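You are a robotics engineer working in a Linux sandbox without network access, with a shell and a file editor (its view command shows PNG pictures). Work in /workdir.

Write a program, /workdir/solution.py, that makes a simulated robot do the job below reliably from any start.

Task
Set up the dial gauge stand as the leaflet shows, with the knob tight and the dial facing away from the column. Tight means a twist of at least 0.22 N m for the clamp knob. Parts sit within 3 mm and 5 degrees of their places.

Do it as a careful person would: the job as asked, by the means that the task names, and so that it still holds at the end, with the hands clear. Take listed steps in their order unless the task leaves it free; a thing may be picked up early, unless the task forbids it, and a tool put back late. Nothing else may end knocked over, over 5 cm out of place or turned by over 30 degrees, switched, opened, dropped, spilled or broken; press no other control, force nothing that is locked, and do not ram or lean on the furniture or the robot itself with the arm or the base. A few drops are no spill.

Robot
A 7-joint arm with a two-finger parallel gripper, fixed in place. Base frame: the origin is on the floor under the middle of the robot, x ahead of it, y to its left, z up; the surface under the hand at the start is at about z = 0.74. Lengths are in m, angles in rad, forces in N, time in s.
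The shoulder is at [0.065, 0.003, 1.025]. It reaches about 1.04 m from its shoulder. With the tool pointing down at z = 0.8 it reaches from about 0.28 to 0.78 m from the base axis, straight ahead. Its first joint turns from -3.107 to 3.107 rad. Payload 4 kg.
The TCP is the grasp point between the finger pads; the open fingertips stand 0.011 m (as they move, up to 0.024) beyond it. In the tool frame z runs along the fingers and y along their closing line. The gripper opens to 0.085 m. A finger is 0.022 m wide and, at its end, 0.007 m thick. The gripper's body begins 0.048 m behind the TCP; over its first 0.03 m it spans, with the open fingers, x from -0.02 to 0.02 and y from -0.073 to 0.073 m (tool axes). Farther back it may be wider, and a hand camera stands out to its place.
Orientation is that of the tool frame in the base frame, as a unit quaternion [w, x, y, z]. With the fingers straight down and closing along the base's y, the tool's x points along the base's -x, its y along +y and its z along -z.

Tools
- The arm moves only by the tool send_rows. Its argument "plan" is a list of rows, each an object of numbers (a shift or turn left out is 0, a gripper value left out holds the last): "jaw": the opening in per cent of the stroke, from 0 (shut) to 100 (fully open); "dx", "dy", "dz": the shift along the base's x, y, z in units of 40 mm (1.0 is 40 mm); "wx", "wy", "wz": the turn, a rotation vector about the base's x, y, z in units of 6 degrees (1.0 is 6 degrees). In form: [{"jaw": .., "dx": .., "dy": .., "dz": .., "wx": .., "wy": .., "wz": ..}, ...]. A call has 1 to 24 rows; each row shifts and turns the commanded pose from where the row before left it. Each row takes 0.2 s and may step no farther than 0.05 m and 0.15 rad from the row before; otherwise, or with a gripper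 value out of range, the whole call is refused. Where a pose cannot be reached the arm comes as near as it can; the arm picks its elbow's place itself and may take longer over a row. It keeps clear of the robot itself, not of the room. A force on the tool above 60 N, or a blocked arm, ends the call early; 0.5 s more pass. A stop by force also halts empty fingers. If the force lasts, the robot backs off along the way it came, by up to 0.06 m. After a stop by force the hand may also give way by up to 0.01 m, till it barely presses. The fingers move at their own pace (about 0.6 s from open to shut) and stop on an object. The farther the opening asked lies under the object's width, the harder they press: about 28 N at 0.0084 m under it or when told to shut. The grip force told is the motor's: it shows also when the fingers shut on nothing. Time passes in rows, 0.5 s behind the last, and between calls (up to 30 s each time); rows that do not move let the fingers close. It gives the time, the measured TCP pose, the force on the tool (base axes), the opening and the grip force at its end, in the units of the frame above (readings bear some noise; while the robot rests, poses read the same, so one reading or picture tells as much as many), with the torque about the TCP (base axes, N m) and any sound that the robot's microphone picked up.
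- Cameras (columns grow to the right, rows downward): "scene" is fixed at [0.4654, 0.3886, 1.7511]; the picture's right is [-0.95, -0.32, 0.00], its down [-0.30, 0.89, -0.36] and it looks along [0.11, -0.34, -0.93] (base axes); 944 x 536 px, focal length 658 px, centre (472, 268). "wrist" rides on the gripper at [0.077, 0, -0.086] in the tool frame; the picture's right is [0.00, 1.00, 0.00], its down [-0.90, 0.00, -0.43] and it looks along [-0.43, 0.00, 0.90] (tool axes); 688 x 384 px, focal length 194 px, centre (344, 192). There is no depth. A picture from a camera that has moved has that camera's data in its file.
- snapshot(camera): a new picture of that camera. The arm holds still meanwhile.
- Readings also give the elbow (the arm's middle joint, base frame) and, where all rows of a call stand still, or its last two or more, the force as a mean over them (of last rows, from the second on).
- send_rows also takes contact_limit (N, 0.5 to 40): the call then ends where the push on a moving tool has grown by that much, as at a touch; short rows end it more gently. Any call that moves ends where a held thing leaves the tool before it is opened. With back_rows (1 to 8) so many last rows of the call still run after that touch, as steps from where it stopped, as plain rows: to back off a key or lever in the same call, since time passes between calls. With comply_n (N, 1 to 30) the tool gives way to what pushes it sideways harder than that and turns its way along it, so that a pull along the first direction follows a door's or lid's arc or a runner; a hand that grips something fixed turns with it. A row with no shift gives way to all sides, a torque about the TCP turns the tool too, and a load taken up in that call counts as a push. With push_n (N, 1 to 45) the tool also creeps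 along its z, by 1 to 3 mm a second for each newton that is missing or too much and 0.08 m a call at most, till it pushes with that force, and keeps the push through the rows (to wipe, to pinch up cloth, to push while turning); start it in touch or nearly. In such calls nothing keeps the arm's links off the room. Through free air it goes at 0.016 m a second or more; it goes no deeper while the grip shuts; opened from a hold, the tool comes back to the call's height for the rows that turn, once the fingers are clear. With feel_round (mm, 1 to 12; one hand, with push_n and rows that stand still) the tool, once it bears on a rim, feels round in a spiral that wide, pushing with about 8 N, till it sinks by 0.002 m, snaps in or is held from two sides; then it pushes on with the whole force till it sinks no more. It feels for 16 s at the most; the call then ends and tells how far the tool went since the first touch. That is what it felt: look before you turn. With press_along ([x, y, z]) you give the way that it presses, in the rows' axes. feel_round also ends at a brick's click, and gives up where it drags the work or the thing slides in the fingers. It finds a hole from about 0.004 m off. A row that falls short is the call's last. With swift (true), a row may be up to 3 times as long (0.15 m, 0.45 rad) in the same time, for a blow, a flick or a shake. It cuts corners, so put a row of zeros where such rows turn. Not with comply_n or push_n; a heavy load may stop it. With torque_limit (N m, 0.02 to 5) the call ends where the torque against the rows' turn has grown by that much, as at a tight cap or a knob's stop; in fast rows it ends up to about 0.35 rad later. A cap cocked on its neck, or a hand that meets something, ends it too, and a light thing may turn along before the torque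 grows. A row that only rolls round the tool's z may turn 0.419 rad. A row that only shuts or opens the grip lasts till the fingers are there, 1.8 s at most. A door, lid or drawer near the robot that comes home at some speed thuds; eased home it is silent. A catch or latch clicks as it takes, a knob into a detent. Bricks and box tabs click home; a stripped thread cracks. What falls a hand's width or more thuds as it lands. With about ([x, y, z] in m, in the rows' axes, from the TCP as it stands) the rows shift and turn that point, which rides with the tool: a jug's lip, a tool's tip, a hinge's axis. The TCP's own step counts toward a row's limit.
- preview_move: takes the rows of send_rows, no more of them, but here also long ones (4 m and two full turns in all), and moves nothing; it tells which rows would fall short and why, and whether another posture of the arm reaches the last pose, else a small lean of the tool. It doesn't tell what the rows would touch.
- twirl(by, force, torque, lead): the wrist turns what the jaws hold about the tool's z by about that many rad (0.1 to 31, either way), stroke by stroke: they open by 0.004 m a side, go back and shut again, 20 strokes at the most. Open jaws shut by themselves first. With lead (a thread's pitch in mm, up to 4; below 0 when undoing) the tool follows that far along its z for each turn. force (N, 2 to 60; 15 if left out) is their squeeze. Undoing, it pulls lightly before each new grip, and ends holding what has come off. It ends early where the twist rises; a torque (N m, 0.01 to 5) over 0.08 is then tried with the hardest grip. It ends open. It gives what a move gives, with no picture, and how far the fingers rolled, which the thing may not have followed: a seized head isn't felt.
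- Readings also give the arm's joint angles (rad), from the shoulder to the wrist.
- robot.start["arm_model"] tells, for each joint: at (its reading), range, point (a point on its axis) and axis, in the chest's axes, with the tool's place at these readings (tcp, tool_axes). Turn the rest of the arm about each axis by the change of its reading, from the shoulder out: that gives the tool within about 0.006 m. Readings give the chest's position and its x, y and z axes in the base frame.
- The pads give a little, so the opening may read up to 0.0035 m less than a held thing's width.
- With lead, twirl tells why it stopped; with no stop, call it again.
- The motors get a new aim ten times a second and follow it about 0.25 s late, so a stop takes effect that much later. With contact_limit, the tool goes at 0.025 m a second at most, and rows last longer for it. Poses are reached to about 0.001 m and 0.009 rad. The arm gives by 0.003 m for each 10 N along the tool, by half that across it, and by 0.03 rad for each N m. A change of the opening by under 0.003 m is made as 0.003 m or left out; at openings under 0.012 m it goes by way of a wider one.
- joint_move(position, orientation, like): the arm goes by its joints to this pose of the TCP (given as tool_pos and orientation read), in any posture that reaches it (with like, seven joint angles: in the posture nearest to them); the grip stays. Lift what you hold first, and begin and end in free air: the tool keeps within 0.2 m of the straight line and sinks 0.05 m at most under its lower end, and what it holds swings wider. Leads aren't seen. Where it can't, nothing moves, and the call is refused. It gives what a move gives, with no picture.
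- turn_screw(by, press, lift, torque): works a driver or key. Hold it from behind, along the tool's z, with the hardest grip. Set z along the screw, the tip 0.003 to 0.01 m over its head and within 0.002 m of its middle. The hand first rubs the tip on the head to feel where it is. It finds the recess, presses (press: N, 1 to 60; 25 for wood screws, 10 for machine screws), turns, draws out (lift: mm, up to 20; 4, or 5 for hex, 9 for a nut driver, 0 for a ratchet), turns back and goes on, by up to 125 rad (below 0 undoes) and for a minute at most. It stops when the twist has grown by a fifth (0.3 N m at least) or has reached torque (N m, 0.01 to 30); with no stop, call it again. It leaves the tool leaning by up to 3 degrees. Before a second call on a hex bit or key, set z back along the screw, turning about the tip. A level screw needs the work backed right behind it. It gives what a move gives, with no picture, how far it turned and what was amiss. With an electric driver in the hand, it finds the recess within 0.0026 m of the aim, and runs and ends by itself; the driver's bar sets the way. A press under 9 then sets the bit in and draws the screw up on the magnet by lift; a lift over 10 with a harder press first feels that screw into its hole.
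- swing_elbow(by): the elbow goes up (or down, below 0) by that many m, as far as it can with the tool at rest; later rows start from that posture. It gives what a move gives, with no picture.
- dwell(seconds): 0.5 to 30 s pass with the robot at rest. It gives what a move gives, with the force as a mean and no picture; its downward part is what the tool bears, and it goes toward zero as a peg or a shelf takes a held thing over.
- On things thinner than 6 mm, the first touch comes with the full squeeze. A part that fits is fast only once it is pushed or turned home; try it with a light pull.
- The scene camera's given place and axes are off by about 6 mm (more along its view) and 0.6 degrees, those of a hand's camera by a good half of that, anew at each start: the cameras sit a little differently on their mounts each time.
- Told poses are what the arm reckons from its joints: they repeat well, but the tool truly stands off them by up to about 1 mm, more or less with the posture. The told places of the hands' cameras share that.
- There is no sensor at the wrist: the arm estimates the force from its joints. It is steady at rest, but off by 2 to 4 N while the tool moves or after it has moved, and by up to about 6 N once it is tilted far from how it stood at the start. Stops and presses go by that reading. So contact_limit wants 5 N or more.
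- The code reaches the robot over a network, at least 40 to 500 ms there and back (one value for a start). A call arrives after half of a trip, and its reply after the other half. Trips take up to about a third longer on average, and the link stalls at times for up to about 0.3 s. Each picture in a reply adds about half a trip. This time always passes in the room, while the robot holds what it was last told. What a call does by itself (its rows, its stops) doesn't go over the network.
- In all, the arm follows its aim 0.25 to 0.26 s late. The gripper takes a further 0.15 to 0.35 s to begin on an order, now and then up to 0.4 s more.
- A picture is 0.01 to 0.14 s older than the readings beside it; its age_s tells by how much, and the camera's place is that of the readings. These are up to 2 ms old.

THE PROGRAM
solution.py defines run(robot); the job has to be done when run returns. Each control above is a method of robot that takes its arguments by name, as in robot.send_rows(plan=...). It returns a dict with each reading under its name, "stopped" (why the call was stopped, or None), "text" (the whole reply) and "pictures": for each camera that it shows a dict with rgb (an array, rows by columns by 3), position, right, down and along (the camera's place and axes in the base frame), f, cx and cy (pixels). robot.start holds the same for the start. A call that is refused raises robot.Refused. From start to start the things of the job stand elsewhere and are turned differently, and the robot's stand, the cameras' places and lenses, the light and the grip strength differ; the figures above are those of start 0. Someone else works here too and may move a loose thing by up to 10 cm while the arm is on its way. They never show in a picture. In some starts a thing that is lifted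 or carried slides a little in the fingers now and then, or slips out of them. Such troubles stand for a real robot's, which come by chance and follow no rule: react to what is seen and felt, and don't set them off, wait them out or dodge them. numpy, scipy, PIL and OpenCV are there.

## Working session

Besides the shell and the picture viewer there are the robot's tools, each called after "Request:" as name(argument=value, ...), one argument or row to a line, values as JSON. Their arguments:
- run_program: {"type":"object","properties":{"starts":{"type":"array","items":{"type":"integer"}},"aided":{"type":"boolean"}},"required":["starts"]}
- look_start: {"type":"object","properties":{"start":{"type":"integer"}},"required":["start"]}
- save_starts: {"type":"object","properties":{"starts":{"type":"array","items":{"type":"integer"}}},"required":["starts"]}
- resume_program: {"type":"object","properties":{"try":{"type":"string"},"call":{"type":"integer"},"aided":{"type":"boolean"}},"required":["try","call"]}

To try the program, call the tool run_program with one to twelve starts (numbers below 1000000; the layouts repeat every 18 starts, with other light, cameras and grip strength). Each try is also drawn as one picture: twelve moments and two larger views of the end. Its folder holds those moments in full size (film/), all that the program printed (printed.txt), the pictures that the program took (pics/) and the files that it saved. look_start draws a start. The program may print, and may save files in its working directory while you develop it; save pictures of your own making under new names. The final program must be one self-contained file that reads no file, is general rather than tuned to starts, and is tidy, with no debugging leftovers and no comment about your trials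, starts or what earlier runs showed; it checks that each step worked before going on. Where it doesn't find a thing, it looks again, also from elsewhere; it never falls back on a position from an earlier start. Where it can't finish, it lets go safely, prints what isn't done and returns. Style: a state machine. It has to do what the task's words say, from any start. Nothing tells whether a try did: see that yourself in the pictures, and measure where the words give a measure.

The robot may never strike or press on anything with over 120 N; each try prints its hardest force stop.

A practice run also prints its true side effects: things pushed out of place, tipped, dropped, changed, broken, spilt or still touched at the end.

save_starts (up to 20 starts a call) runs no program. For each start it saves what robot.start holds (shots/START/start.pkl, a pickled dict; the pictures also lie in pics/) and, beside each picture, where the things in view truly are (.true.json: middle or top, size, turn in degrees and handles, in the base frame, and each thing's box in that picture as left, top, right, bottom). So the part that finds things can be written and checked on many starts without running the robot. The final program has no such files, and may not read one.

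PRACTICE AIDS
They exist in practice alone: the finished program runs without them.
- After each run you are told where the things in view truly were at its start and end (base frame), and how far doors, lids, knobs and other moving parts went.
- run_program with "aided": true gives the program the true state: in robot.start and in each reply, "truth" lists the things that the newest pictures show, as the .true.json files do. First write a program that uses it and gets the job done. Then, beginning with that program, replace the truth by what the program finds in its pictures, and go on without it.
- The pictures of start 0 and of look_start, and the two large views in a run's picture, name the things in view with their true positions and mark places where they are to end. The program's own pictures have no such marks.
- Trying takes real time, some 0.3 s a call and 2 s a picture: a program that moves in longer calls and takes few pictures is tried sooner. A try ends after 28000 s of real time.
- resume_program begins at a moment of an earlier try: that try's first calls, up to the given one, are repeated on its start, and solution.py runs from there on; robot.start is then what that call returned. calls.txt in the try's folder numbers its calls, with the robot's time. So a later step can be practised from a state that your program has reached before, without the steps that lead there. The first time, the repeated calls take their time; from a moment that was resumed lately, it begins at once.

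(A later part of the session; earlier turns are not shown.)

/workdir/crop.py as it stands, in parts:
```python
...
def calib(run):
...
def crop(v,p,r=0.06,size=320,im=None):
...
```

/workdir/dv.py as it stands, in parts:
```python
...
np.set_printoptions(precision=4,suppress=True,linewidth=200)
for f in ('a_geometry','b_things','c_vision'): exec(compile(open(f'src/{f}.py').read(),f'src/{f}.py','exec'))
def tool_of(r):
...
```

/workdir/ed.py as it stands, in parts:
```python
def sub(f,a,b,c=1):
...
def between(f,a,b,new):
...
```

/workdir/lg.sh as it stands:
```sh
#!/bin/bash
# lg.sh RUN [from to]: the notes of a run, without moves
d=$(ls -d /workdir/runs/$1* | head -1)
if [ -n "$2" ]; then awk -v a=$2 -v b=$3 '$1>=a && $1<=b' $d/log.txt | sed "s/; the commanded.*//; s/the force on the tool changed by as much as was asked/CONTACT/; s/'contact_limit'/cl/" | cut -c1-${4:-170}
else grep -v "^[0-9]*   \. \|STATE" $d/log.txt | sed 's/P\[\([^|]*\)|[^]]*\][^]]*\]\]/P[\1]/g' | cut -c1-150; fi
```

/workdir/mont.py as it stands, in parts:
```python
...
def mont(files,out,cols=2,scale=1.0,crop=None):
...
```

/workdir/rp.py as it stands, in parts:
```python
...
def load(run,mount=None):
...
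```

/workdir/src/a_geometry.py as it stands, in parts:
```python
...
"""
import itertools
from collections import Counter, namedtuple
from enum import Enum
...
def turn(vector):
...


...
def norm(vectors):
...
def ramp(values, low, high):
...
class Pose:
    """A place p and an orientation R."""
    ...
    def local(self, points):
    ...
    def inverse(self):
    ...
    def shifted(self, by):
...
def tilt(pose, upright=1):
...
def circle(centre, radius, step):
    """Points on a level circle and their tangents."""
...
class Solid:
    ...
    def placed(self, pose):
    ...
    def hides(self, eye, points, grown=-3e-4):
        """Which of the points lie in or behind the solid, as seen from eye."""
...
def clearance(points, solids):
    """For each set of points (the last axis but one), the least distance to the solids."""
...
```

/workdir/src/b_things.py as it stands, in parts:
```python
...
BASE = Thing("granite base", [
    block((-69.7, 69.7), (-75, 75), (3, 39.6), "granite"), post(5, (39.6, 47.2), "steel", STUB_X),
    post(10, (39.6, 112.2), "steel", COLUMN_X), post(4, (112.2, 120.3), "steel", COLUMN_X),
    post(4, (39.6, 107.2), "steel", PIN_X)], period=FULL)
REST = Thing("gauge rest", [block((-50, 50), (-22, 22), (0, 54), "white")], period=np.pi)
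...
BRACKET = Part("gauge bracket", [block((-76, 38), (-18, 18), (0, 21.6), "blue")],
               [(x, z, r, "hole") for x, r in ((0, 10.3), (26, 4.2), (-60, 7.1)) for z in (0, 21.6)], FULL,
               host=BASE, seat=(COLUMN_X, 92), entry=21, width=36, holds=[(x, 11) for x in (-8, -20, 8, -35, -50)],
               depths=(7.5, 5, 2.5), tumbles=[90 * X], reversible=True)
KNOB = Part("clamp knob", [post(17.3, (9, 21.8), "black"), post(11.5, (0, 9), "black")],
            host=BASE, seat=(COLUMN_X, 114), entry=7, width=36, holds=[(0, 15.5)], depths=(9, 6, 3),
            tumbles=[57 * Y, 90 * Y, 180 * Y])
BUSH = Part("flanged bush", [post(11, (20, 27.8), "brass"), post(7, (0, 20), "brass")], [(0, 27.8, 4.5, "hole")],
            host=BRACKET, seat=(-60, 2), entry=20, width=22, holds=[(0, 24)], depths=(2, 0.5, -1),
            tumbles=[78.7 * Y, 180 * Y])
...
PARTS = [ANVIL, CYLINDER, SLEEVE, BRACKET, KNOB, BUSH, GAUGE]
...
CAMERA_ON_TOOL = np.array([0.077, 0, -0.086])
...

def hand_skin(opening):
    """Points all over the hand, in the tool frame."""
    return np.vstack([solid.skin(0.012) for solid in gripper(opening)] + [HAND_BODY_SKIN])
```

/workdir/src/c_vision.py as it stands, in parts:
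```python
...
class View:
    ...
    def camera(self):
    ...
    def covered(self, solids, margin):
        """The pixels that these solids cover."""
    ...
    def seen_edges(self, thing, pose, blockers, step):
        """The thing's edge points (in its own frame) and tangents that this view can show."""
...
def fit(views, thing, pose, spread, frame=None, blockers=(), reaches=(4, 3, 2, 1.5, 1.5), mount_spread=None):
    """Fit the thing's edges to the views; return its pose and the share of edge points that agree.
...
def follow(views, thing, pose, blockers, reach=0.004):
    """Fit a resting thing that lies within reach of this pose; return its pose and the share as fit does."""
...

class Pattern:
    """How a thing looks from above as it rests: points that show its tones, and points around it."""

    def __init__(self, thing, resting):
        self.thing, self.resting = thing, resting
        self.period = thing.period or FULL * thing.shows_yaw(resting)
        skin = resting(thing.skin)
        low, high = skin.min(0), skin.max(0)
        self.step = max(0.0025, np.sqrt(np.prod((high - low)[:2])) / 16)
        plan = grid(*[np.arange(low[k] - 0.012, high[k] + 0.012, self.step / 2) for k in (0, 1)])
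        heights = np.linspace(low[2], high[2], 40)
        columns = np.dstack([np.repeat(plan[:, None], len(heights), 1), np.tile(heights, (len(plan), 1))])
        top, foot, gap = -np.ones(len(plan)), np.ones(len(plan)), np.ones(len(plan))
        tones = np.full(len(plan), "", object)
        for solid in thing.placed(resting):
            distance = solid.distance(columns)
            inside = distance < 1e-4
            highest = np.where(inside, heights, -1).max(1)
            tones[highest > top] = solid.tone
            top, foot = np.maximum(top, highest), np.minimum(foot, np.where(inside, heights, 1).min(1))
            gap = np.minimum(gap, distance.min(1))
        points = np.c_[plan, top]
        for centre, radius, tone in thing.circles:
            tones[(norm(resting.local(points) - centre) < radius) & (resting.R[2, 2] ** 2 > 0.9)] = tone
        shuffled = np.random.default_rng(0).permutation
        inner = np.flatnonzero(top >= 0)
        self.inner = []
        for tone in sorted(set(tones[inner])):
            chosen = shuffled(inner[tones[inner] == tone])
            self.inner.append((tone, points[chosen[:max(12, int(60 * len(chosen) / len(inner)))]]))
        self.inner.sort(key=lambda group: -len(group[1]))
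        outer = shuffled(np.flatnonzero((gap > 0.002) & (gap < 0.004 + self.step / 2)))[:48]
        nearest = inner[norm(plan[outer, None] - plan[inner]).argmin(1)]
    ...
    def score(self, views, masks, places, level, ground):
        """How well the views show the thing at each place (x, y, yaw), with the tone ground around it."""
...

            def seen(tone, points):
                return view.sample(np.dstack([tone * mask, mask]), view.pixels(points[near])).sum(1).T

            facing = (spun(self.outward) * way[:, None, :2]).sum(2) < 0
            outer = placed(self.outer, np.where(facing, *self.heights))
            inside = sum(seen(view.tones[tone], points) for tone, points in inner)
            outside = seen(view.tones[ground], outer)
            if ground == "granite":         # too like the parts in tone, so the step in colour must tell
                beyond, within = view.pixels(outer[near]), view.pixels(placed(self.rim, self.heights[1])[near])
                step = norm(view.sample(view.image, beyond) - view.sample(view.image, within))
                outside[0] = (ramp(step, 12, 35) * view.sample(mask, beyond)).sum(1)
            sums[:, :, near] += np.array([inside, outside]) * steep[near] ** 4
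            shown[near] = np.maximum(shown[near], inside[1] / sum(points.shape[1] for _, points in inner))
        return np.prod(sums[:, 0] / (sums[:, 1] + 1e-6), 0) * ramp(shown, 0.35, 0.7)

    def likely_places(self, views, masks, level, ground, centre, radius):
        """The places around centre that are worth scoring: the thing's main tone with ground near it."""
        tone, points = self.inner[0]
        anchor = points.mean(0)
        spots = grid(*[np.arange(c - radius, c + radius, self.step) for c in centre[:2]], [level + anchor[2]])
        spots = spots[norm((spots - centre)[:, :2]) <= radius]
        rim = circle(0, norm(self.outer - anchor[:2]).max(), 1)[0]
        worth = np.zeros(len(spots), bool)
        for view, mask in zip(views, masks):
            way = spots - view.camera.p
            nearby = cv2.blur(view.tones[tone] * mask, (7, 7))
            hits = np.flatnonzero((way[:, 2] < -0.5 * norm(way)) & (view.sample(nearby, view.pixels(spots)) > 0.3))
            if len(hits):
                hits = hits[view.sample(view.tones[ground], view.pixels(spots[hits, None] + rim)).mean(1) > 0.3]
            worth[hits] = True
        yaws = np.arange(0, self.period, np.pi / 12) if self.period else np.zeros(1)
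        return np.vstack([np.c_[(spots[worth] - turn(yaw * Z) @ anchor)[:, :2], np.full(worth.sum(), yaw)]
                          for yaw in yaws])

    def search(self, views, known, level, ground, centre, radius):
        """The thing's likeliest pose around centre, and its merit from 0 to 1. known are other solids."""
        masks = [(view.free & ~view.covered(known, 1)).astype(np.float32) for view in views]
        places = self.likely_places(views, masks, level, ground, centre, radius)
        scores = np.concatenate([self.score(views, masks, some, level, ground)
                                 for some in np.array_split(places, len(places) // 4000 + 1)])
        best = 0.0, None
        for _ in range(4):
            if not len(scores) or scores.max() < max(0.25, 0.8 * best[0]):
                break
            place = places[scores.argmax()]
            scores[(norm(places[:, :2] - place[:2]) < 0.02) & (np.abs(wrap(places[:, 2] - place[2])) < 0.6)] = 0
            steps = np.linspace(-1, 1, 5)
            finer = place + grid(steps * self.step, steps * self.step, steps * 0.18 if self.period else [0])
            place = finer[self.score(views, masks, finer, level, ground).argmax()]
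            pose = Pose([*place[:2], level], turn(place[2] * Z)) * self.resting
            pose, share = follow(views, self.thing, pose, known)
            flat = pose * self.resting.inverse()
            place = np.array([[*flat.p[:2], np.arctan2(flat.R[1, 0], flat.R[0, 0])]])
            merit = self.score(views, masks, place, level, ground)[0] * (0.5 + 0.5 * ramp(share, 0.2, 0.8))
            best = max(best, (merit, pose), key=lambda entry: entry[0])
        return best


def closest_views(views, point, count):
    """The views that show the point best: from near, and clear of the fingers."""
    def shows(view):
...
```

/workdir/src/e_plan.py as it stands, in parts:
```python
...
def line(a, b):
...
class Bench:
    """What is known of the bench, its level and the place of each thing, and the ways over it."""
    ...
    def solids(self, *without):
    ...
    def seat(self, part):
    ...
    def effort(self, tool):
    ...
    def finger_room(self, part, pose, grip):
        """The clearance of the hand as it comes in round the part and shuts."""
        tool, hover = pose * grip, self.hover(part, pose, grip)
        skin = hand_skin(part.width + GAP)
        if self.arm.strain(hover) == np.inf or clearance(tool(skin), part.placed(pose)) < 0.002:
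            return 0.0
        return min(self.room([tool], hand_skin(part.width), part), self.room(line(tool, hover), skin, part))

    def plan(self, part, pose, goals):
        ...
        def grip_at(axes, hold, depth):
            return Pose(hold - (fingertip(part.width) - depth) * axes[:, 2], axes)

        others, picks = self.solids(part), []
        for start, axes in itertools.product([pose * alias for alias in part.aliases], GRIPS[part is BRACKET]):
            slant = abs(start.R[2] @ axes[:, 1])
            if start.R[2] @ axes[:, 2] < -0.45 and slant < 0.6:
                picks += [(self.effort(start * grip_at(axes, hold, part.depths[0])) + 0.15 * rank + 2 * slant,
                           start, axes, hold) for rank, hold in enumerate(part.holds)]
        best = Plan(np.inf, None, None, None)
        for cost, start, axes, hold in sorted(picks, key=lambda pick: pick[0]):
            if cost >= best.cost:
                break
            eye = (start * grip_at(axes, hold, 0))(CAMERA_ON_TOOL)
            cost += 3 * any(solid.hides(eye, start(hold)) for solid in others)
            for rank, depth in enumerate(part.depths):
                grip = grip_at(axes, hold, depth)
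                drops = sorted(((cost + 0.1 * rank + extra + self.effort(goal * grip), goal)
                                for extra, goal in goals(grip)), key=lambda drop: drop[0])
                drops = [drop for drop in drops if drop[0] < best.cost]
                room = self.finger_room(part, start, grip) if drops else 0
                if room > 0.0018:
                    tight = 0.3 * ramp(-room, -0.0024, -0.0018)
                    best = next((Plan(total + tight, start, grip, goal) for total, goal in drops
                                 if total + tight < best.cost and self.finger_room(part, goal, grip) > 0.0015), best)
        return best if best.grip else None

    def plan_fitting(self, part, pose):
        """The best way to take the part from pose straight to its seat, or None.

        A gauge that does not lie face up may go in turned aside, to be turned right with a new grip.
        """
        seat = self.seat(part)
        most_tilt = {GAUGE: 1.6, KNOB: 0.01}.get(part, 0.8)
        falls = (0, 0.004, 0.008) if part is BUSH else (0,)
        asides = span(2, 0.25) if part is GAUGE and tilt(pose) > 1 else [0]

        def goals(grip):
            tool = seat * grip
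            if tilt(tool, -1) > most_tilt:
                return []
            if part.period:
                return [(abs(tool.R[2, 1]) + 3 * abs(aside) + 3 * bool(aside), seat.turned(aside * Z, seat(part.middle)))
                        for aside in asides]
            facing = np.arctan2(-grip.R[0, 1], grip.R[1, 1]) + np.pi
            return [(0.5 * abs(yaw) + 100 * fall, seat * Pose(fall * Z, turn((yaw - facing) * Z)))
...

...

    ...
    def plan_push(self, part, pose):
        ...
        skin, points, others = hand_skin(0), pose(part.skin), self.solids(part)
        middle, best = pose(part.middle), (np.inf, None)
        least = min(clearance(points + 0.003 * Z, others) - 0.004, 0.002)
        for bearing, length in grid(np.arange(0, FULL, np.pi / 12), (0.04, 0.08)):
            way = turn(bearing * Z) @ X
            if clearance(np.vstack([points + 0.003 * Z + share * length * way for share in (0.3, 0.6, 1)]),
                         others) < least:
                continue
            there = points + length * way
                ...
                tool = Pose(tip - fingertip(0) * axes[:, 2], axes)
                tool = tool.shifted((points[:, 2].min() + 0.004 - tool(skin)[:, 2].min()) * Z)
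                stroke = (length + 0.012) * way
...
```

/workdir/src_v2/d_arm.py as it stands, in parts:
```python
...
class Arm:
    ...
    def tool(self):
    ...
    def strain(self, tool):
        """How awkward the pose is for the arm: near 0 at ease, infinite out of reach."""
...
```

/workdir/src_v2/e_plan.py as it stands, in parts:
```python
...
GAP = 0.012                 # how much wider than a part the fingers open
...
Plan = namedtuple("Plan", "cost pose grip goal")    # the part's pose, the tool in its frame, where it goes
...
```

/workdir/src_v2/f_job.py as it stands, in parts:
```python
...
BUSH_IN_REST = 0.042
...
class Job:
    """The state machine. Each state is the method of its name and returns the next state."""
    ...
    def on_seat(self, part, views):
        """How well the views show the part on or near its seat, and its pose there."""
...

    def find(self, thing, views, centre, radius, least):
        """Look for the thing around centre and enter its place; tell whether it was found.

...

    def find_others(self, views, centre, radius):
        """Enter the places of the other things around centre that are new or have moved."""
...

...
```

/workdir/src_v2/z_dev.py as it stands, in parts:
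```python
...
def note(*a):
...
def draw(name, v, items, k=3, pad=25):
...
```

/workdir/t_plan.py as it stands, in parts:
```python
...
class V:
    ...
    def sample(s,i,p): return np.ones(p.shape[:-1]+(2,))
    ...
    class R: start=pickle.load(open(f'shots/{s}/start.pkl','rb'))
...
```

```bash
cd /workdir && cat t_gran.py rp.py crop.py ed.py; ./lg.sh 020*23 | sed -n '/DROPPED knob/,$p' | head -40
```

```text
from rp import *
import sys
def test(run,mount,base,part,sets,seated=()):
    a,V,C=load(run,np.array(mount)/1000); b=Bench(a); b.places[BASE]=Pose(base); b.level=base[2]
    for p in seated: b.places[p]=b.seat(p)
    top,*others=BASE.placed(b.places[BASE])
    for s in sets:
        views=[V[n]() for n in sorted(V) if n<=s[1]][-2:]
        for r in part.restings:
            t=time.time(); m,p=Pattern(part,r).search(views,others+b.solids(part,BASE),top.pose.p[2]+top.half[2],'granite',top.pose.p,norm(top.half[:2]))
            print(s,'%.2f'%m,p and p(part.middle).round(3),'%.1fs'%(time.time()-t))
test('016*20',[-2.19,1.05,1.29,4.16,5.49,-4.93],[.6847,-.0099,.7398],ANVIL,[(60,62),(69,71),(80,82),(90,92),(99,101),(108,110)])
import re
l=[x for x in open('runs/016_start21/log.txt') if 'calibrated' in x][0]; print(l)
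m=[float(x) for x in re.findall(r'\]\] \[([^\]]*)\]',l)[0].split()]; bp=[float(x) for x in re.findall(r'P\[([^|]*)\|',l)[0].split()]
a,V,C=load('016*21'); print([n for n in V if 90<n<125])
test('016*21',m,bp,SLEEVE,[(96,98),(102,104),(107,109),(112,114),(117,119)],[ANVIL,CYLINDER])
import sys,glob,pickle,json,time,os
from mont import mont
exec(compile(''.join(open(f).read() for f in sorted(glob.glob('/workdir/src/[a-z]_*.py'))),'src','exec'))
OUT='/tmp/rp'; os.makedirs(OUT,exist_ok=True)
def load(run,mount=None):
    s,C=pickle.load(open(glob.glob(f'/workdir/runs/{run}*')[0]+'/rec.pkl','rb'))
    class R: start=s
    a=Arm(R); V={}
    if mount is not None: a.mount=mount
    for n,(name,k,r) in enumerate(C):
        if isinstance(r,str): continue
        if name=='snapshot': V[n+1]=(lambda r=r,t=a.tool,o=a.opening: View(_fat(r)['pictures']['wrist'],a.mount,t,o))
        elif 'tool_pos' in r: a.reading=r
    return a,V,C
def tones_im(v): return (np.dstack([v.tones['blue']+v.tones['black']*.6,v.tones['bench']*.6,v.tones['steel']])*v.free[...,None]*255).clip(0,255).astype(np.uint8)
def rgb_im(v): return np.clip(v.image,0,255).astype(np.uint8)[...,::-1].copy()
from rp import *
import re
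def calib(run):
    l=[x for x in open(glob.glob(f'/workdir/runs/{run}*')[0]+'/log.txt') if 'calibrated' in x][0]
    m=np.array([float(x) for x in re.findall(r'\]\] \[([^\]]*)\]',l)[0].split()])/1000
    return m,np.array([float(x) for x in re.findall(r'P\[([^|]*)\|',l)[0].split()])
def crop(v,p,r=0.06,size=320,im=None):
    c=v.pixels(np.array(p)); k=r*v.focal/norm(p-v.camera.p); s=size/(2*k)
    M=np.array([[s,0,size/2-s*c[0]],[0,s,size/2-s*c[1]]])
    return cv2.warpAffine(rgb_im(v) if im is None else im,M,(size,size),flags=cv2.INTER_CUBIC)
if __name__=='__main__':
    ims=[]
    for spec in sys.argv[1:]:
        run,ns,p=spec.split(':'); a,V,C=load(run,calib(run)[0]); p=np.array(eval(p))
        for n in eval(ns+','):
            n=max(k for k in V if k<=n); im=crop(V[n](),p[:3],*p[3:]); cv2.putText(im,f'{run} {n}',(4,14),0,0.5,(0,255,255),1); ims.append(im)
    mont(ims,'/workdir/v/m.png',min(5,len(ims)))
def sub(f,a,b,c=1):
    f='/workdir/src/'+f+'.py'; s=open(f).read(); assert a in s,(f,a); open(f,'w').write(s.replace(a,b) if c==0 else s.replace(a,b,c))
def between(f,a,b,new):
    f='/workdir/src/'+f+'.py'; s=open(f).read(); i=s.index(a); j=s.index(b,i) if b else len(s); open(f,'w').write(s[:i]+new+s[j:])
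212 DROPPED knob 0.9914 P[0.7129 0.0881 0.8959] [[[0.717 0.16 0.791] -128 180 [0.78 0.802]]]
212 SETBACK the arm was stopped on its way
219 on seat clamp knob 0.1759 [0.   0.   8.43] [0. 0. 0.]
219 find clamp knob 0.8206 P[0.7171 0.1597 0.8014] [0.2089 0.4253 0 0.1893 0.4095 0 0.2614 0.3679 0 0.1722 0.8206 0 0.1759]
224 on seat clamp knob 0.09805 [0.   0.   1.15] [0. 0. 0.]
224 find clamp knob 0.2828 P[0.7173 0.1597 0.8014] [0.1108 0.2739 0.2196 0.2591 0.2772 0.2641 0.1788 0.2828 0.09805]
239 on seat clamp knob 0.1143 [ 0.    0.   -1.41] [0. 0. 0.]
239 find clamp knob 0.4402 P[0.7172 0.1598 0.8014] [0.1714 0.2881 0 0.2245 0.3344 0 0.256 0.306 0 0.1836 0.4402 0 0.1143]
239 find dial gauge 0.6396 P[0.6538 -0.1995 0.7400] [0.6396]
239 find setting cylinder 0.425 P[0.2696 0.0518 0.7400] [0.425]
244 on seat clamp knob 0.08343 [ 0.    0.   -0.27] [0. 0. 0.]
244 find clamp knob 0.3004 P[0.7074 0.1544 0.7892] [0.0797 0.2554 0.218 0.3004 0.2811 0.2656 0.1538 0.2637 0.08343]
259 on seat clamp knob 0.2189 [0.   0.   8.02] [0. 0. 0.]
259 find clamp knob 0.4562 P[0.7166 0.1597 0.8014] [0.2106 0.3135 0 0.3575 0.3585 0 0.2895 0.3249 0 0.2701 0.4562 0 0.2189]
259 find dial gauge 0.6459 P[0.6539 -0.1997 0.7400] [0.6459]
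259 find setting cylinder 0.5344 P[0.2700 0.0517 0.7400] [0.5344]
264 on seat clamp knob 0.09162 [ 0.    0.   -0.67] [0. 0. 0.]
264 find clamp knob 0.2889 P[0.7174 0.1598 0.8014] [0.09575 0.2628 0.2422 0.2648 0.2667 0.2752 0.1551 0.2889 0.09162]
279 on seat clamp knob 0.2365 [0.   0.   9.95] [0. 0. 0.]
279 find clamp knob 0.4517 P[0.7173 0.1601 0.8014] [0.2684 0.3049 0 0.3347 0.4031 0 0.3341 0.3513 0 0.2489 0.4517 0 0.2365]
279 find dial gauge 0.6293 P[0.6541 -0.1995 0.7400] [0.6293]
279 find setting cylinder 0.4754 P[0.2688 0.0520 0.7400] [0.4754]
284 on seat clamp knob 0.08113 [0.   0.   2.77] [0. 0. 0.]
284 find clamp knob 0.3156 P[0.7172 0.1593 0.8014] [0.06765 0.2763 0.2386 0.2891 0.2639 0.2683 0.153 0.3156 0.08113]
299 on seat clamp knob 0.2114 [0.   0.   7.95] [0. 0. 0.]
299 find clamp knob 0.4335 P[0.7178 0.1599 0.8014] [0.1975 0.2911 0 0.276 0.3874 0 0.2707 0.3478 0 0.1904 0.4335 0 0.2114]
299 find dial gauge 0.6395 P[0.6539 -0.1997 0.7400] [0.6395]
299 find setting cylinder 0.3926 P[0.2692 0.0520 0.7400] [0.3926]
304 on seat clamp knob 0.1442 [ 0.    0.   -0.45] [0. 0. 0.]
304 find clamp knob 0.3188 P[0.7069 0.1554 0.7892] [0.1125 0.274 0.2384 0.3188 0.2663 0.3078 0.1985 0.3141 0.1442]
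319 on seat clamp knob 0.1342 [ 0.    0.   -0.71] [0. 0. 0.]
319 find clamp knob 0.4981 P[0.7174 0.1595 0.8014] [0.3393 0.3564 0 0.261 0.371 0 0.2947 0.3994 0 0.3382 0.4981 0 0.1342]
319 find dial gauge 0.6286 P[0.6540 -0.1995 0.7400] [0.6286]
319 find setting cylinder 0.5404 P[0.2691 0.0520 0.7400] [0.5404]
324 on seat clamp knob 0.05576 [0.   0.   0.52] [0. 0. 0.]
324 find clamp knob 0.2849 P[0.7186 0.1541 0.7796] [0.08964 0.2849 0.2143 0.281 0.2583 0.2792 0.1528 0.2569 0.05576]
326 cpu 229.3
```

```bash
cd /workdir && python crop.py "020*23:217,219,222,224,239:0.717,0.16,0.79,0.05" "020*23:228,230,232,234:0.27,0.052,0.75,0.08" "020*28:127,:0.692,-0.002,0.848,0.1" "020*32:269,271:0.643,0.198,0.793,0.08" "020*29:164,166:0.658,-0.008,0.791,0.06"
```

```text
Traceback (most recent call last):
  File "/workdir/crop.py", line 15, in <module>
    for n in eval(ns+','):
             ~~~~^^^^^^^^
  File "<string>", line 1
    127,,
        ^
SyntaxError: invalid syntax
```

View /workdir/v/m.png

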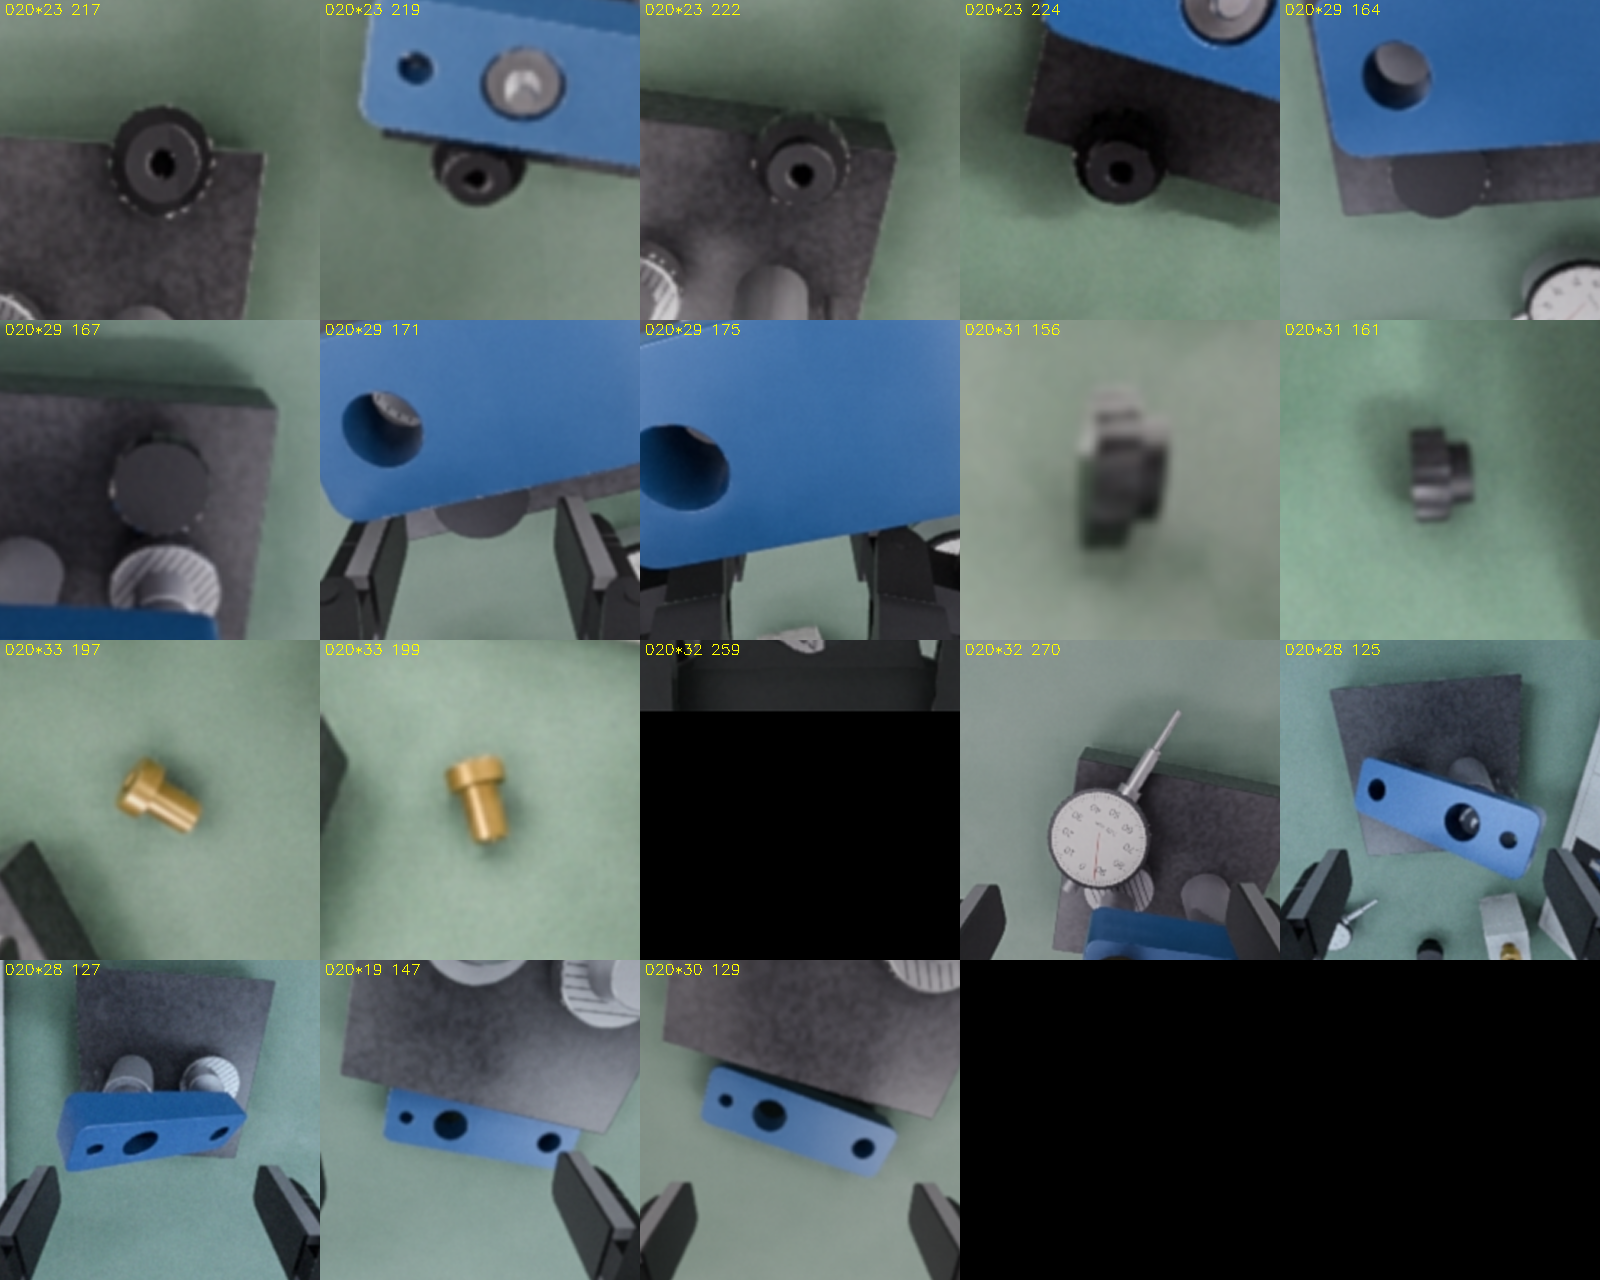

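```bash
cd /workdir && cp -r src src_v3 && cat > /tmp/e1.py <<'EOF'
import sys; sys.path.insert(0,'/workdir')
from ed import *
sub('a_geometry','import itertools\n','import functools\nimport itertools\n')
sub('b_things','def hand_skin(opening):','@functools.cache\ndef hand_skin(opening):')
sub('b_things','holds=[(0, 15.5)], depths=(9, 6, 3),','holds=[(0, 15.5)], depths=(9, 6, 3, 0, -1.5, -3),')
# planner: cheaper
between('e_plan','        best = Plan(np.inf, None, None, None)','    def plan_fitting','''        best = Plan(np.inf, None, None, None)
        for cost, start, axes, hold in sorted(picks, key=lambda pick: pick[0]):
            if cost >= best.cost:
                break
            grips = [grip_at(axes, hold, depth) for depth in part.depths]
            drops = sorted(((extra + self.effort(goal * grips[0]), goal) for extra, goal in goals(grips[0])
                            if cost + extra < best.cost and tilt(goal * grips[0], -1) < 1.65), key=lambda drop: drop[0])
            if not drops or cost + drops[0][0] >= best.cost:
                continue
            cost += 3 * any(solid.hides((start * grips[0])(CAMERA_ON_TOOL), start(hold)) for solid in others)
            for rank, grip in enumerate(grips):
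                room = self.finger_room(part, start, grip)
                base = cost + 0.1 * rank + 0.3 * ramp(-room, -0.0024, -0.0018) if room > 0.0018 else np.inf
                best = next((Plan(base + extra, start, grip, goal) for extra, goal in drops[:6]
                             if base + extra < best.cost and self.finger_room(part, goal, grip) > 0.0015), best)
        return best if best.grip else None

''')
sub('e_plan','''        tool, hover = pose * grip, self.hover(part, pose, grip)
        skin = hand_skin(part.width + GAP)
        if self.arm.strain(hover) == np.inf or clearance(tool(skin), part.placed(pose)) < 0.002:
            return 0.0
        return min(self.room([tool], hand_skin(part.width), part), self.room(line(tool, hover), skin, part))
''','''        tool, skin = pose * grip, hand_skin(part.width + GAP)
        room = self.room([tool], hand_skin(part.width), part)
        if room <= 0 or clearance(tool(skin), part.placed(pose)) < 0.002:
            return 0.0
        hover = self.hover(part, pose, grip)
        return min(room, self.room(line(tool, hover), skin, part)) if self.arm.strain(hover) < np.inf else 0.0
''')
sub('e_plan','''        middle, best = pose(part.middle), (np.inf, None)
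''','''        middle, best = pose(part.middle), (np.inf, None)
        on_edge = part is BRACKET and abs(pose.R[2, 1]) > 0.95      # then a push at its top tips it flat
        height = points[:, 2].min() + (0.028 if on_edge else 0.004)
''')
sub('e_plan','''            if clearance(np.vstack([points + 0.003 * Z + share * length * way for share in (0.3, 0.6, 1)]),
                         others) < least:
''','''            swept = np.vstack([points + 0.003 * Z + share * length * way for share in (0.3, 0.6, 1)])
            if clearance(swept, others) < least or (on_edge and 0.1 < abs(way @ pose.R[:, 2]) < 0.95):
''')
sub('e_plan','tool = tool.shifted((points[:, 2].min() + 0.004 - tool(skin)[:, 2].min()) * Z)','tool = tool.shifted((height - tool(skin)[:, 2].min()) * Z)')
EOF
python /tmp/e1.py && timeout 550 python t_plan.py
```

```text
0 vil 0.1 l0 j0.0 z2|der 0.4 l8 j-0.1 z6|eve 0.0 l0 j-0.1 z24|ket 0.2 l0 j-2.1 z3 y0|nob 0.1 l0 j-0.1 z6|ush 0.0 l0 j-0.1 z22|uge 3.1 l30 j1.5 z9 y-45 1s
1 vil 0.0 l0 j0.0 z2|der 0.0 l0 j0.0 z3|eve 0.0 l0 j0.1 z24|ket 0.1 l0 j1.4 z3 y0|nob 0.0 l0 j0.2 z6|ush 0.4 l8 j0.0 z24|uge 2.2 l23 j0.7 z7 y-165 1s
2 vil 0.0 l0 j0.0 z2|der 0.8 l8 j-0.0 z6|eve 0.0 l0 j-0.0 z24|ket 0.1 l0 j-0.9 z3 y0|nob 0.0 l0 j0.0 z7|ush 0.0 l0 j-0.0 z22|uge 2.9 l23 j0.4 z7 y45 1s
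3 vil 0.0 l0 j-0.0 z2|der 0.0 l0 j0.0 z4|eve 0.0 l0 j0.1 z24|ket 2.1 l0 j-2.8 z3 y0|nobPARK 0.7 l8 j-0.6 z7|ush 0.0 l0 j-0.1 z22|uge 1.6 l0 j0.0 z3 y180 1s
4 vil 0.0 l0 j-0.0 z2|der 0.0 l0 j0.1 z4|eve 0.0 l0 j0.0 z24|ket 0.7 l8 j0.6 z6 y0|nobPARK 0.7 l15 j-0.1 z7|ush 0.4 l8 j0.1 z24|ugePARK 4.1 l15 j0.4 z7 y120 11s
5 vil 0.4 l8 j0.1 z4|der 0.4 l8 j0.1 z6|eve 0.0 l0 j-0.0 z24|ket 0.1 l0 j0.6 z3 y0|nob 0.0 l0 j0.1 z6|ush 0.4 l0 j0.1 z22|uge 1.8 l8 j0.7 z5 y180 1s
6 vil 0.0 l0 j0.1 z2|der 0.7 l15 j0.0 z6|eve 0.0 l0 j0.1 z24|ket 2.0 l23 j0.4 z9 y0|nob 0.0 l0 j0.0 z6|ush 0.0 l0 j-0.0 z22|ugePARK 2.2 l8 j0.1 z5 y135 3s
7 vil 0.0 l0 j0.0 z2|der 0.0 l0 j0.0 z4|eve 0.3 l8 j-0.1 z24|ketPARK 1.7 l30 j0.3 z9 y180|nob 0.0 l0 j-0.0 z6|ush 0.4 l8 j-0.1 z24|uge 1.6 l0 j-0.4 z3 y180 1s
8 vil 0.0 l0 j-0.1 z2|der 0.9 l15 j-0.4 z6|eve 0.0 l0 j-0.1 z24|ket 0.0 l0 j-0.3 z3 y0|nob 0.0 l0 j-0.1 z6|ush 0.0 l0 j0.0 z22|uge 2.5 l8 j2.4 z5 y-150 1s
9 vil 0.0 l0 j0.0 z2|der 0.0 l0 j0.1 z4|eve 0.0 l0 j-0.0 z24|ket 3.8 l38 j-0.1 z9 y180|nob 0.5 l0 j0.1 z6|ush 0.7 l15 j-0.1 z25|uge 2.0 l30 j0.8 z9 y180 1s
10 vil 0.0 l0 j0.1 z2|der 1.0 l15 j0.1 z6|eve 0.0 l0 j0.1 z24|ket 0.0 l0 j0.4 z3 y0|nob 0.0 l0 j-0.0 z6|ush 0.4 l8 j-0.1 z24|uge 2.0 l30 j-0.9 z9 y180 1s
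11 vil 0.2 l0 j-0.0 z2|der 0.0 l0 j-0.1 z4|eve 0.0 l0 j-0.1 z24|ketPARK 1.8 l30 j-2.0 z9 y0|nob 0.8 l0 j-0.1 z6|ush 0.0 l0 j0.1 z22|uge 2.2 l23 j-1.7 z7 y-165 3s
12 vil 0.0 l0 j0.1 z2|der 0.0 l0 j-0.1 z4|eve 0.3 l8 j-0.3 z24|ket 0.0 l0 j-0.4 z3 y0|nob 0.0 l0 j0.0 z6|ush 0.0 l0 j-0.0 z22|ugePARK 2.8 l15 j-0.1 z5 y135 7s
13 vil 0.0 l0 j-0.1 z2|der 0.0 l0 j-0.1 z4|eve 0.1 l0 j-0.1 z24|ket 0.1 l0 j-0.1 z3 y0|nob 0.0 l0 j0.4 z6|ush 0.4 l8 j0.1 z24|uge 2.0 l30 j-0.9 z9 y180 1s
14 vil 0.0 l0 j-0.0 z2|der 1.3 l23 j0.1 z8|eve 0.0 l0 j0.1 z24|ketPARK 1.7 l30 j0.3 z9 y180|nob 0.1 l0 j0.6 z6|ush 0.0 l0 j-0.1 z22|uge 2.1 l0 j-2.4 z3 y-165 1s
15 vil 0.4 l8 j0.0 z4|der 0.0 l0 j0.1 z4|eve 0.0 l0 j0.0 z24|ket 0.2 l0 j-1.5 z3 y0|nob 0.6 l0 j0.1 z6|ush 1.5 l23 j-0.0 z22|uge 1.7 l0 j-1.7 z3 y180 1s
16 vil 1.5 l23 j-0.1 z7|der 0.0 l0 j-0.1 z4|eve 0.3 l8 j0.1 z24|ket 0.5 l8 j-1.1 z6 y0|nob 1.6 l0 j-0.2 z6|ush 0.0 l0 j-0.1 z22|uge 1.7 l0 j1.0 z3 y180 1s
17 vil 0.0 l0 j0.1 z2|der 0.0 l0 j-0.1 z4|eve 0.0 l0 j0.0 z24|ket 3.8 l30 j1.1 z9 y0|nob 0.0 l0 j0.0 z7|ush 0.0 l0 j0.1 z22|uge 1.8 l0 j1.9 z3 y180 1s
```

```bash
cd /workdir && (timeout 500 python t_rec.py 1 8 knob bush > /tmp/r1.txt 2>&1 &) ; timeout 500 python t_rec.py 1 8 gauge; cat /tmp/r1.txt
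```

```text
dial gauge 0 {'F': 6, 'P0F': 1} 1.6s each
dial gauge 180 {'TF': 6} 0.7s each
clamp knob 0 {'F': 7} 0.1s each
clamp knob 57 {'F': 3, 'P0F': 2, '-NONE s4 [0.05 0.03 0.06]': 1} 1.4s each
```

```bash
cd /workdir && cat > /tmp/e2.py <<'EOF'
import sys; sys.path.insert(0,'/workdir')
from ed import *
sub('c_vision','''class Pattern:
    """How a thing looks from above as it rests: points that show its tones, and points around it."""

    def __init__(self, thing, resting):
        self.thing, self.resting = thing, resting
''','''class Pattern:
    """How a thing looks from above as it rests: points that show its tones, and points around it.

    A thing that lies askew leans on something, so that resting is only a first guess.
    """

    def __init__(self, thing, resting, askew=False):
        self.thing, self.resting, self.askew = thing, resting, askew
''')
sub('c_vision','''            tones[(norm(resting.local(points) - centre) < radius) & (resting.R[2, 2] ** 2 > 0.9)] = tone
''','''            off = resting.local(points) - centre
            tones[(norm(off[:, :2]) < radius) & (np.abs(off[:, 2]) < 0.003)] = tone
''')
sub('c_vision','''            if ground == "granite":         # too like the parts in tone, so the step in colour must tell
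                beyond, within = view.pixels(outer[near]), view.pixels(placed(self.rim, self.heights[1])[near])
                step = norm(view.sample(view.image, beyond) - view.sample(view.image, within))
                outside[0] = (ramp(step, 12, 35) * view.sample(mask, beyond)).sum(1)
''','''            if ground == "granite" or self.askew:       # granite is too like the parts: the step in colour must tell
                pixels = view.pixels(outer[near]), view.pixels(placed(self.rim, self.heights[1])[near])
                beyond, within = (np.log(view.sample(view.image, each) + 30) for each in pixels)
                outside[0] = (ramp(norm(beyond - within), 0.1, 0.3) * view.sample(mask, pixels[0])).sum(1)
''')
sub('c_vision','''        return np.prod(sums[:, 0] / (sums[:, 1] + 1e-6), 0) * ramp(shown, 0.35, 0.7)
''','''        inside, outside = sums[:, 0] / (sums[:, 1] + 1e-6)
        return inside * ramp(outside, 0.25, 0.92) * ramp(shown, 0.35, 0.7)
''')
sub('c_vision','''                hits = hits[view.sample(view.tones[ground], view.pixels(spots[hits, None] + rim)).mean(1) > 0.3]
''','''                around = view.tones[ground] + view.tones["granite" if ground == "bench" else "bench"] * self.askew
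                hits = hits[view.sample(around, view.pixels(spots[hits, None] + rim)).mean(1) > 0.3]
''')
sub('c_vision','''        masks = [(view.free & ~view.covered(known, 1)).astype(np.float32) for view in views]
''','''        hiding = [solid for solid in known if not (self.askew and solid.tone == "granite")]
        masks = [(view.free & ~view.covered(hiding, 1)).astype(np.float32) for view in views]
''')
between('c_vision','''            pose = Pose([*place[:2], level], turn(place[2] * Z)) * self.resting
''','''            best = max(best, (merit''','''            pose = Pose([*place[:2], level], turn(place[2] * Z)) * self.resting
            if self.askew:
                pose, share = fit(closest_views(views, pose.p, 4), self.thing, pose, [0.008] * 3 + [0.2] * 3,
                                  blockers=known, reaches=(8, 6, 5, 4, 3, 2, 1.5, 1.5))
            else:
                pose, share = follow(views, self.thing, pose, known)
                flat = pose * self.resting.inverse()
                place = np.array([*flat.p[:2], np.arctan2(flat.R[1, 0], flat.R[0, 0])])
            edges = ramp(share, 0.35, 0.85) if self.askew else 0.5 + 0.5 * ramp(share, 0.2, 0.8)
            merit = self.score(views, masks, place[None], level, ground)[0] * edges
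''')

between('f_job','    def find(self, thing','    def find_others','''    def sighting(self, thing, views, centre, radius, askew=False):
        """The likeliest pose of the thing around centre, after its merit.

        The part whose turn it is may have fallen, so it is sought in every way and on every top.
        """
        bench, fallen = self.bench, thing is self.part
        tops = [(bench.solids(thing), bench.level, "bench", centre, radius)]
        for host in (BASE, REST):
            if fallen and host in self.places and norm((self.places[host].p - centre)[:2]) < radius + 0.1:
                top, *others = host.placed(self.places[host])
                tops.append((others + bench.solids(thing, host), top.pose.p[2] + top.half[2], top.tone,
                             top.pose.p, norm(top.half[:2]) + 0.02 * askew))
        restings = thing.restings + thing.leanings * askew if fallen else thing.restings[:1]
        ways = list(itertools.product(restings, tops))
        if thing is BUSH:
            ways.append((Pose(), (bench.solids(BUSH, REST), bench.level + BUSH_IN_REST, "white", centre, radius)))
        sightings = [Pattern(thing, resting, askew).search(views, *top) for resting, top in ways]
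        if fallen:
            sightings.append(self.on_seat(thing, views))
        note("sight", thing.name, askew, *max(sightings, key=lambda sighting: sighting[0]), [each[0] for each in sightings])
        return max(sightings, key=lambda sighting: sighting[0])

    def find(self, thing, views, centre, radius, least):
        """Look for the thing around centre and enter its place; tell whether it was found."""
        merit, pose = self.sighting(thing, views, centre, radius)
        if merit > least:
            draw("find", closest_views(views, pose.p, 1)[0], [(thing, pose)])
            self.places[thing] = pose
        return merit > least

''')
EOF
python /tmp/e2.py; cat > t_find.py <<'EOF'
"""t_find.py RUN part from to x,y,z [askew]: the sighting of a part in the recorded views between two calls"""
from crop import *
def job_at(run,n):
    m,bp=calib(run); a,V,C=load(run,m); j=Job.__new__(Job); j.arm=a; j.bench=Bench(a); j.places=j.bench.places; j.offset=None
    j.places[BASE]=Pose(bp); j.bench.level=bp[2]; T={t.name:t for t in PARTS+[REST]}
    for l in open(glob.glob(f'/workdir/runs/{run}*')[0]+'/log.txt'):
        w=l.split()
        if not w[0].isdigit() or int(w[0])>n: continue
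        q=re.search(r'^\d+ (?:find|sight) (\w+ \w+) (?:False )?([\d.]+) P\[([^|]*)\|x \[([^\]]*)\] z \[([^\]]*)\]',l)
        if q and float(q[2])>.5:
            x,z=[np.array(q[k].split(),float) for k in (4,5)]
            j.places[T[q[1]]]=Pose(np.array(q[3].split(),float),Rotation.from_matrix(np.array([x,np.cross(z,x),z]).T).as_matrix())
        q=re.search(r'^\d+ STATE \w+ (\w+ \w+)',l)
        if q: j.part=T[q[1]]
    for p in PARTS[:PARTS.index(j.part)]: j.places[p]=j.bench.seat(p)
    j.places.pop(j.part,None)
    return j,V
def over(v,part,pose,others,size=320):
    c=pose(part.middle); im=crop(v,c,.07,size); k=.07*v.focal/norm(c-v.camera.p); s=size/(2*k)
    for q in (v.pixels(pose(v.seen_edges(part,pose,others,.003)[0]))-v.pixels(c))*s+size/2: cv2.circle(im,tuple(np.rint(q).astype(int).tolist()),1,(0,0,255),-1)
    return im
def test(run,sets,truth,askews=(False,True)):
    ims=[]
    for a,b in sets:
        j,V=job_at(run,a); views=[V[n]() for n in sorted(V) if a<=n<=b]
        for askew in askews:
            t=time.time(); m,p=j.sighting(j.part,views,np.array(truth),0.12,askew)
            print(run,a,b,len(views),j.part.name,askew,'%.2f'%m,((p(j.part.middle)-truth)*1000).round(),'tilt %.0f'%np.degrees(tilt(p)),'%.0fs'%(time.time()-t),flush=True)
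            ims.append(over(closest_views(views,p.p,1)[0],j.part,p,j.bench.solids()))
    return ims
if __name__=='__main__':
    ims=[]
    for spec in sys.argv[1:]:
        run,sets,truth=spec.split(':'); ims+=test(run,eval(sets+','),eval(truth))
    mont(ims,'/workdir/v/m.png',min(4,len(ims)))
EOF
cat /tmp/r1.txt; timeout 560 python t_find.py "020*23:(213,219),(220,224):0.717,0.16,0.795" "020*28:(121,127):0.692,-0.002,0.848" "020*32:(265,273):0.643,0.198,0.793" "020*29:(160,167):0.658,-0.008,0.795" "020*19:(140,147):0.673,0.138,0.751"
```

```text
clamp knob 0 {'F': 7} 0.1s each
clamp knob 57 {'F': 3, 'P0F': 2, '-NONE s4 [0.05 0.03 0.06]': 1} 1.4s each
clamp knob 90 {'P0F': 7} 1.3s each
020*23 213 219 2 clamp knob False 0.89 [ 0. -0. -9.] tilt 180 8s
020*23 213 219 2 clamp knob True 0.94 [  1.   1. -34.] tilt 46 31s
020*23 220 224 2 clamp knob False 0.44 [ 3. -5.  3.] tilt 57 5s
020*23 220 224 2 clamp knob True 0.46 [  7.   1. -41.] tilt 107 23s
020*28 121 127 2 gauge bracket False 0.22 [ 3. -8.  2.] tilt 0 3s
020*28 121 127 2 gauge bracket True 0.22 [ 3. -8.  2.] tilt 0 31s
020*32 265 273 1 dial gauge False 0.40 [ 10. -58. 100.] tilt 90 1s
020*32 265 273 1 dial gauge True 0.86 [ -8. -28.  -9.] tilt 17 9s
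020*29 160 167 2 clamp knob False 0.67 [ 0. -0. -1.] tilt 0 5s
020*29 160 167 2 clamp knob True 0.74 [-0. -0.  1.] tilt 7 32s
020*19 140 147 2 gauge bracket False 0.80 [ 0. -0. -0.] tilt 0 3s
020*19 140 147 2 gauge bracket True 0.67 [ 1. -0.  1.] tilt 0 14s
```

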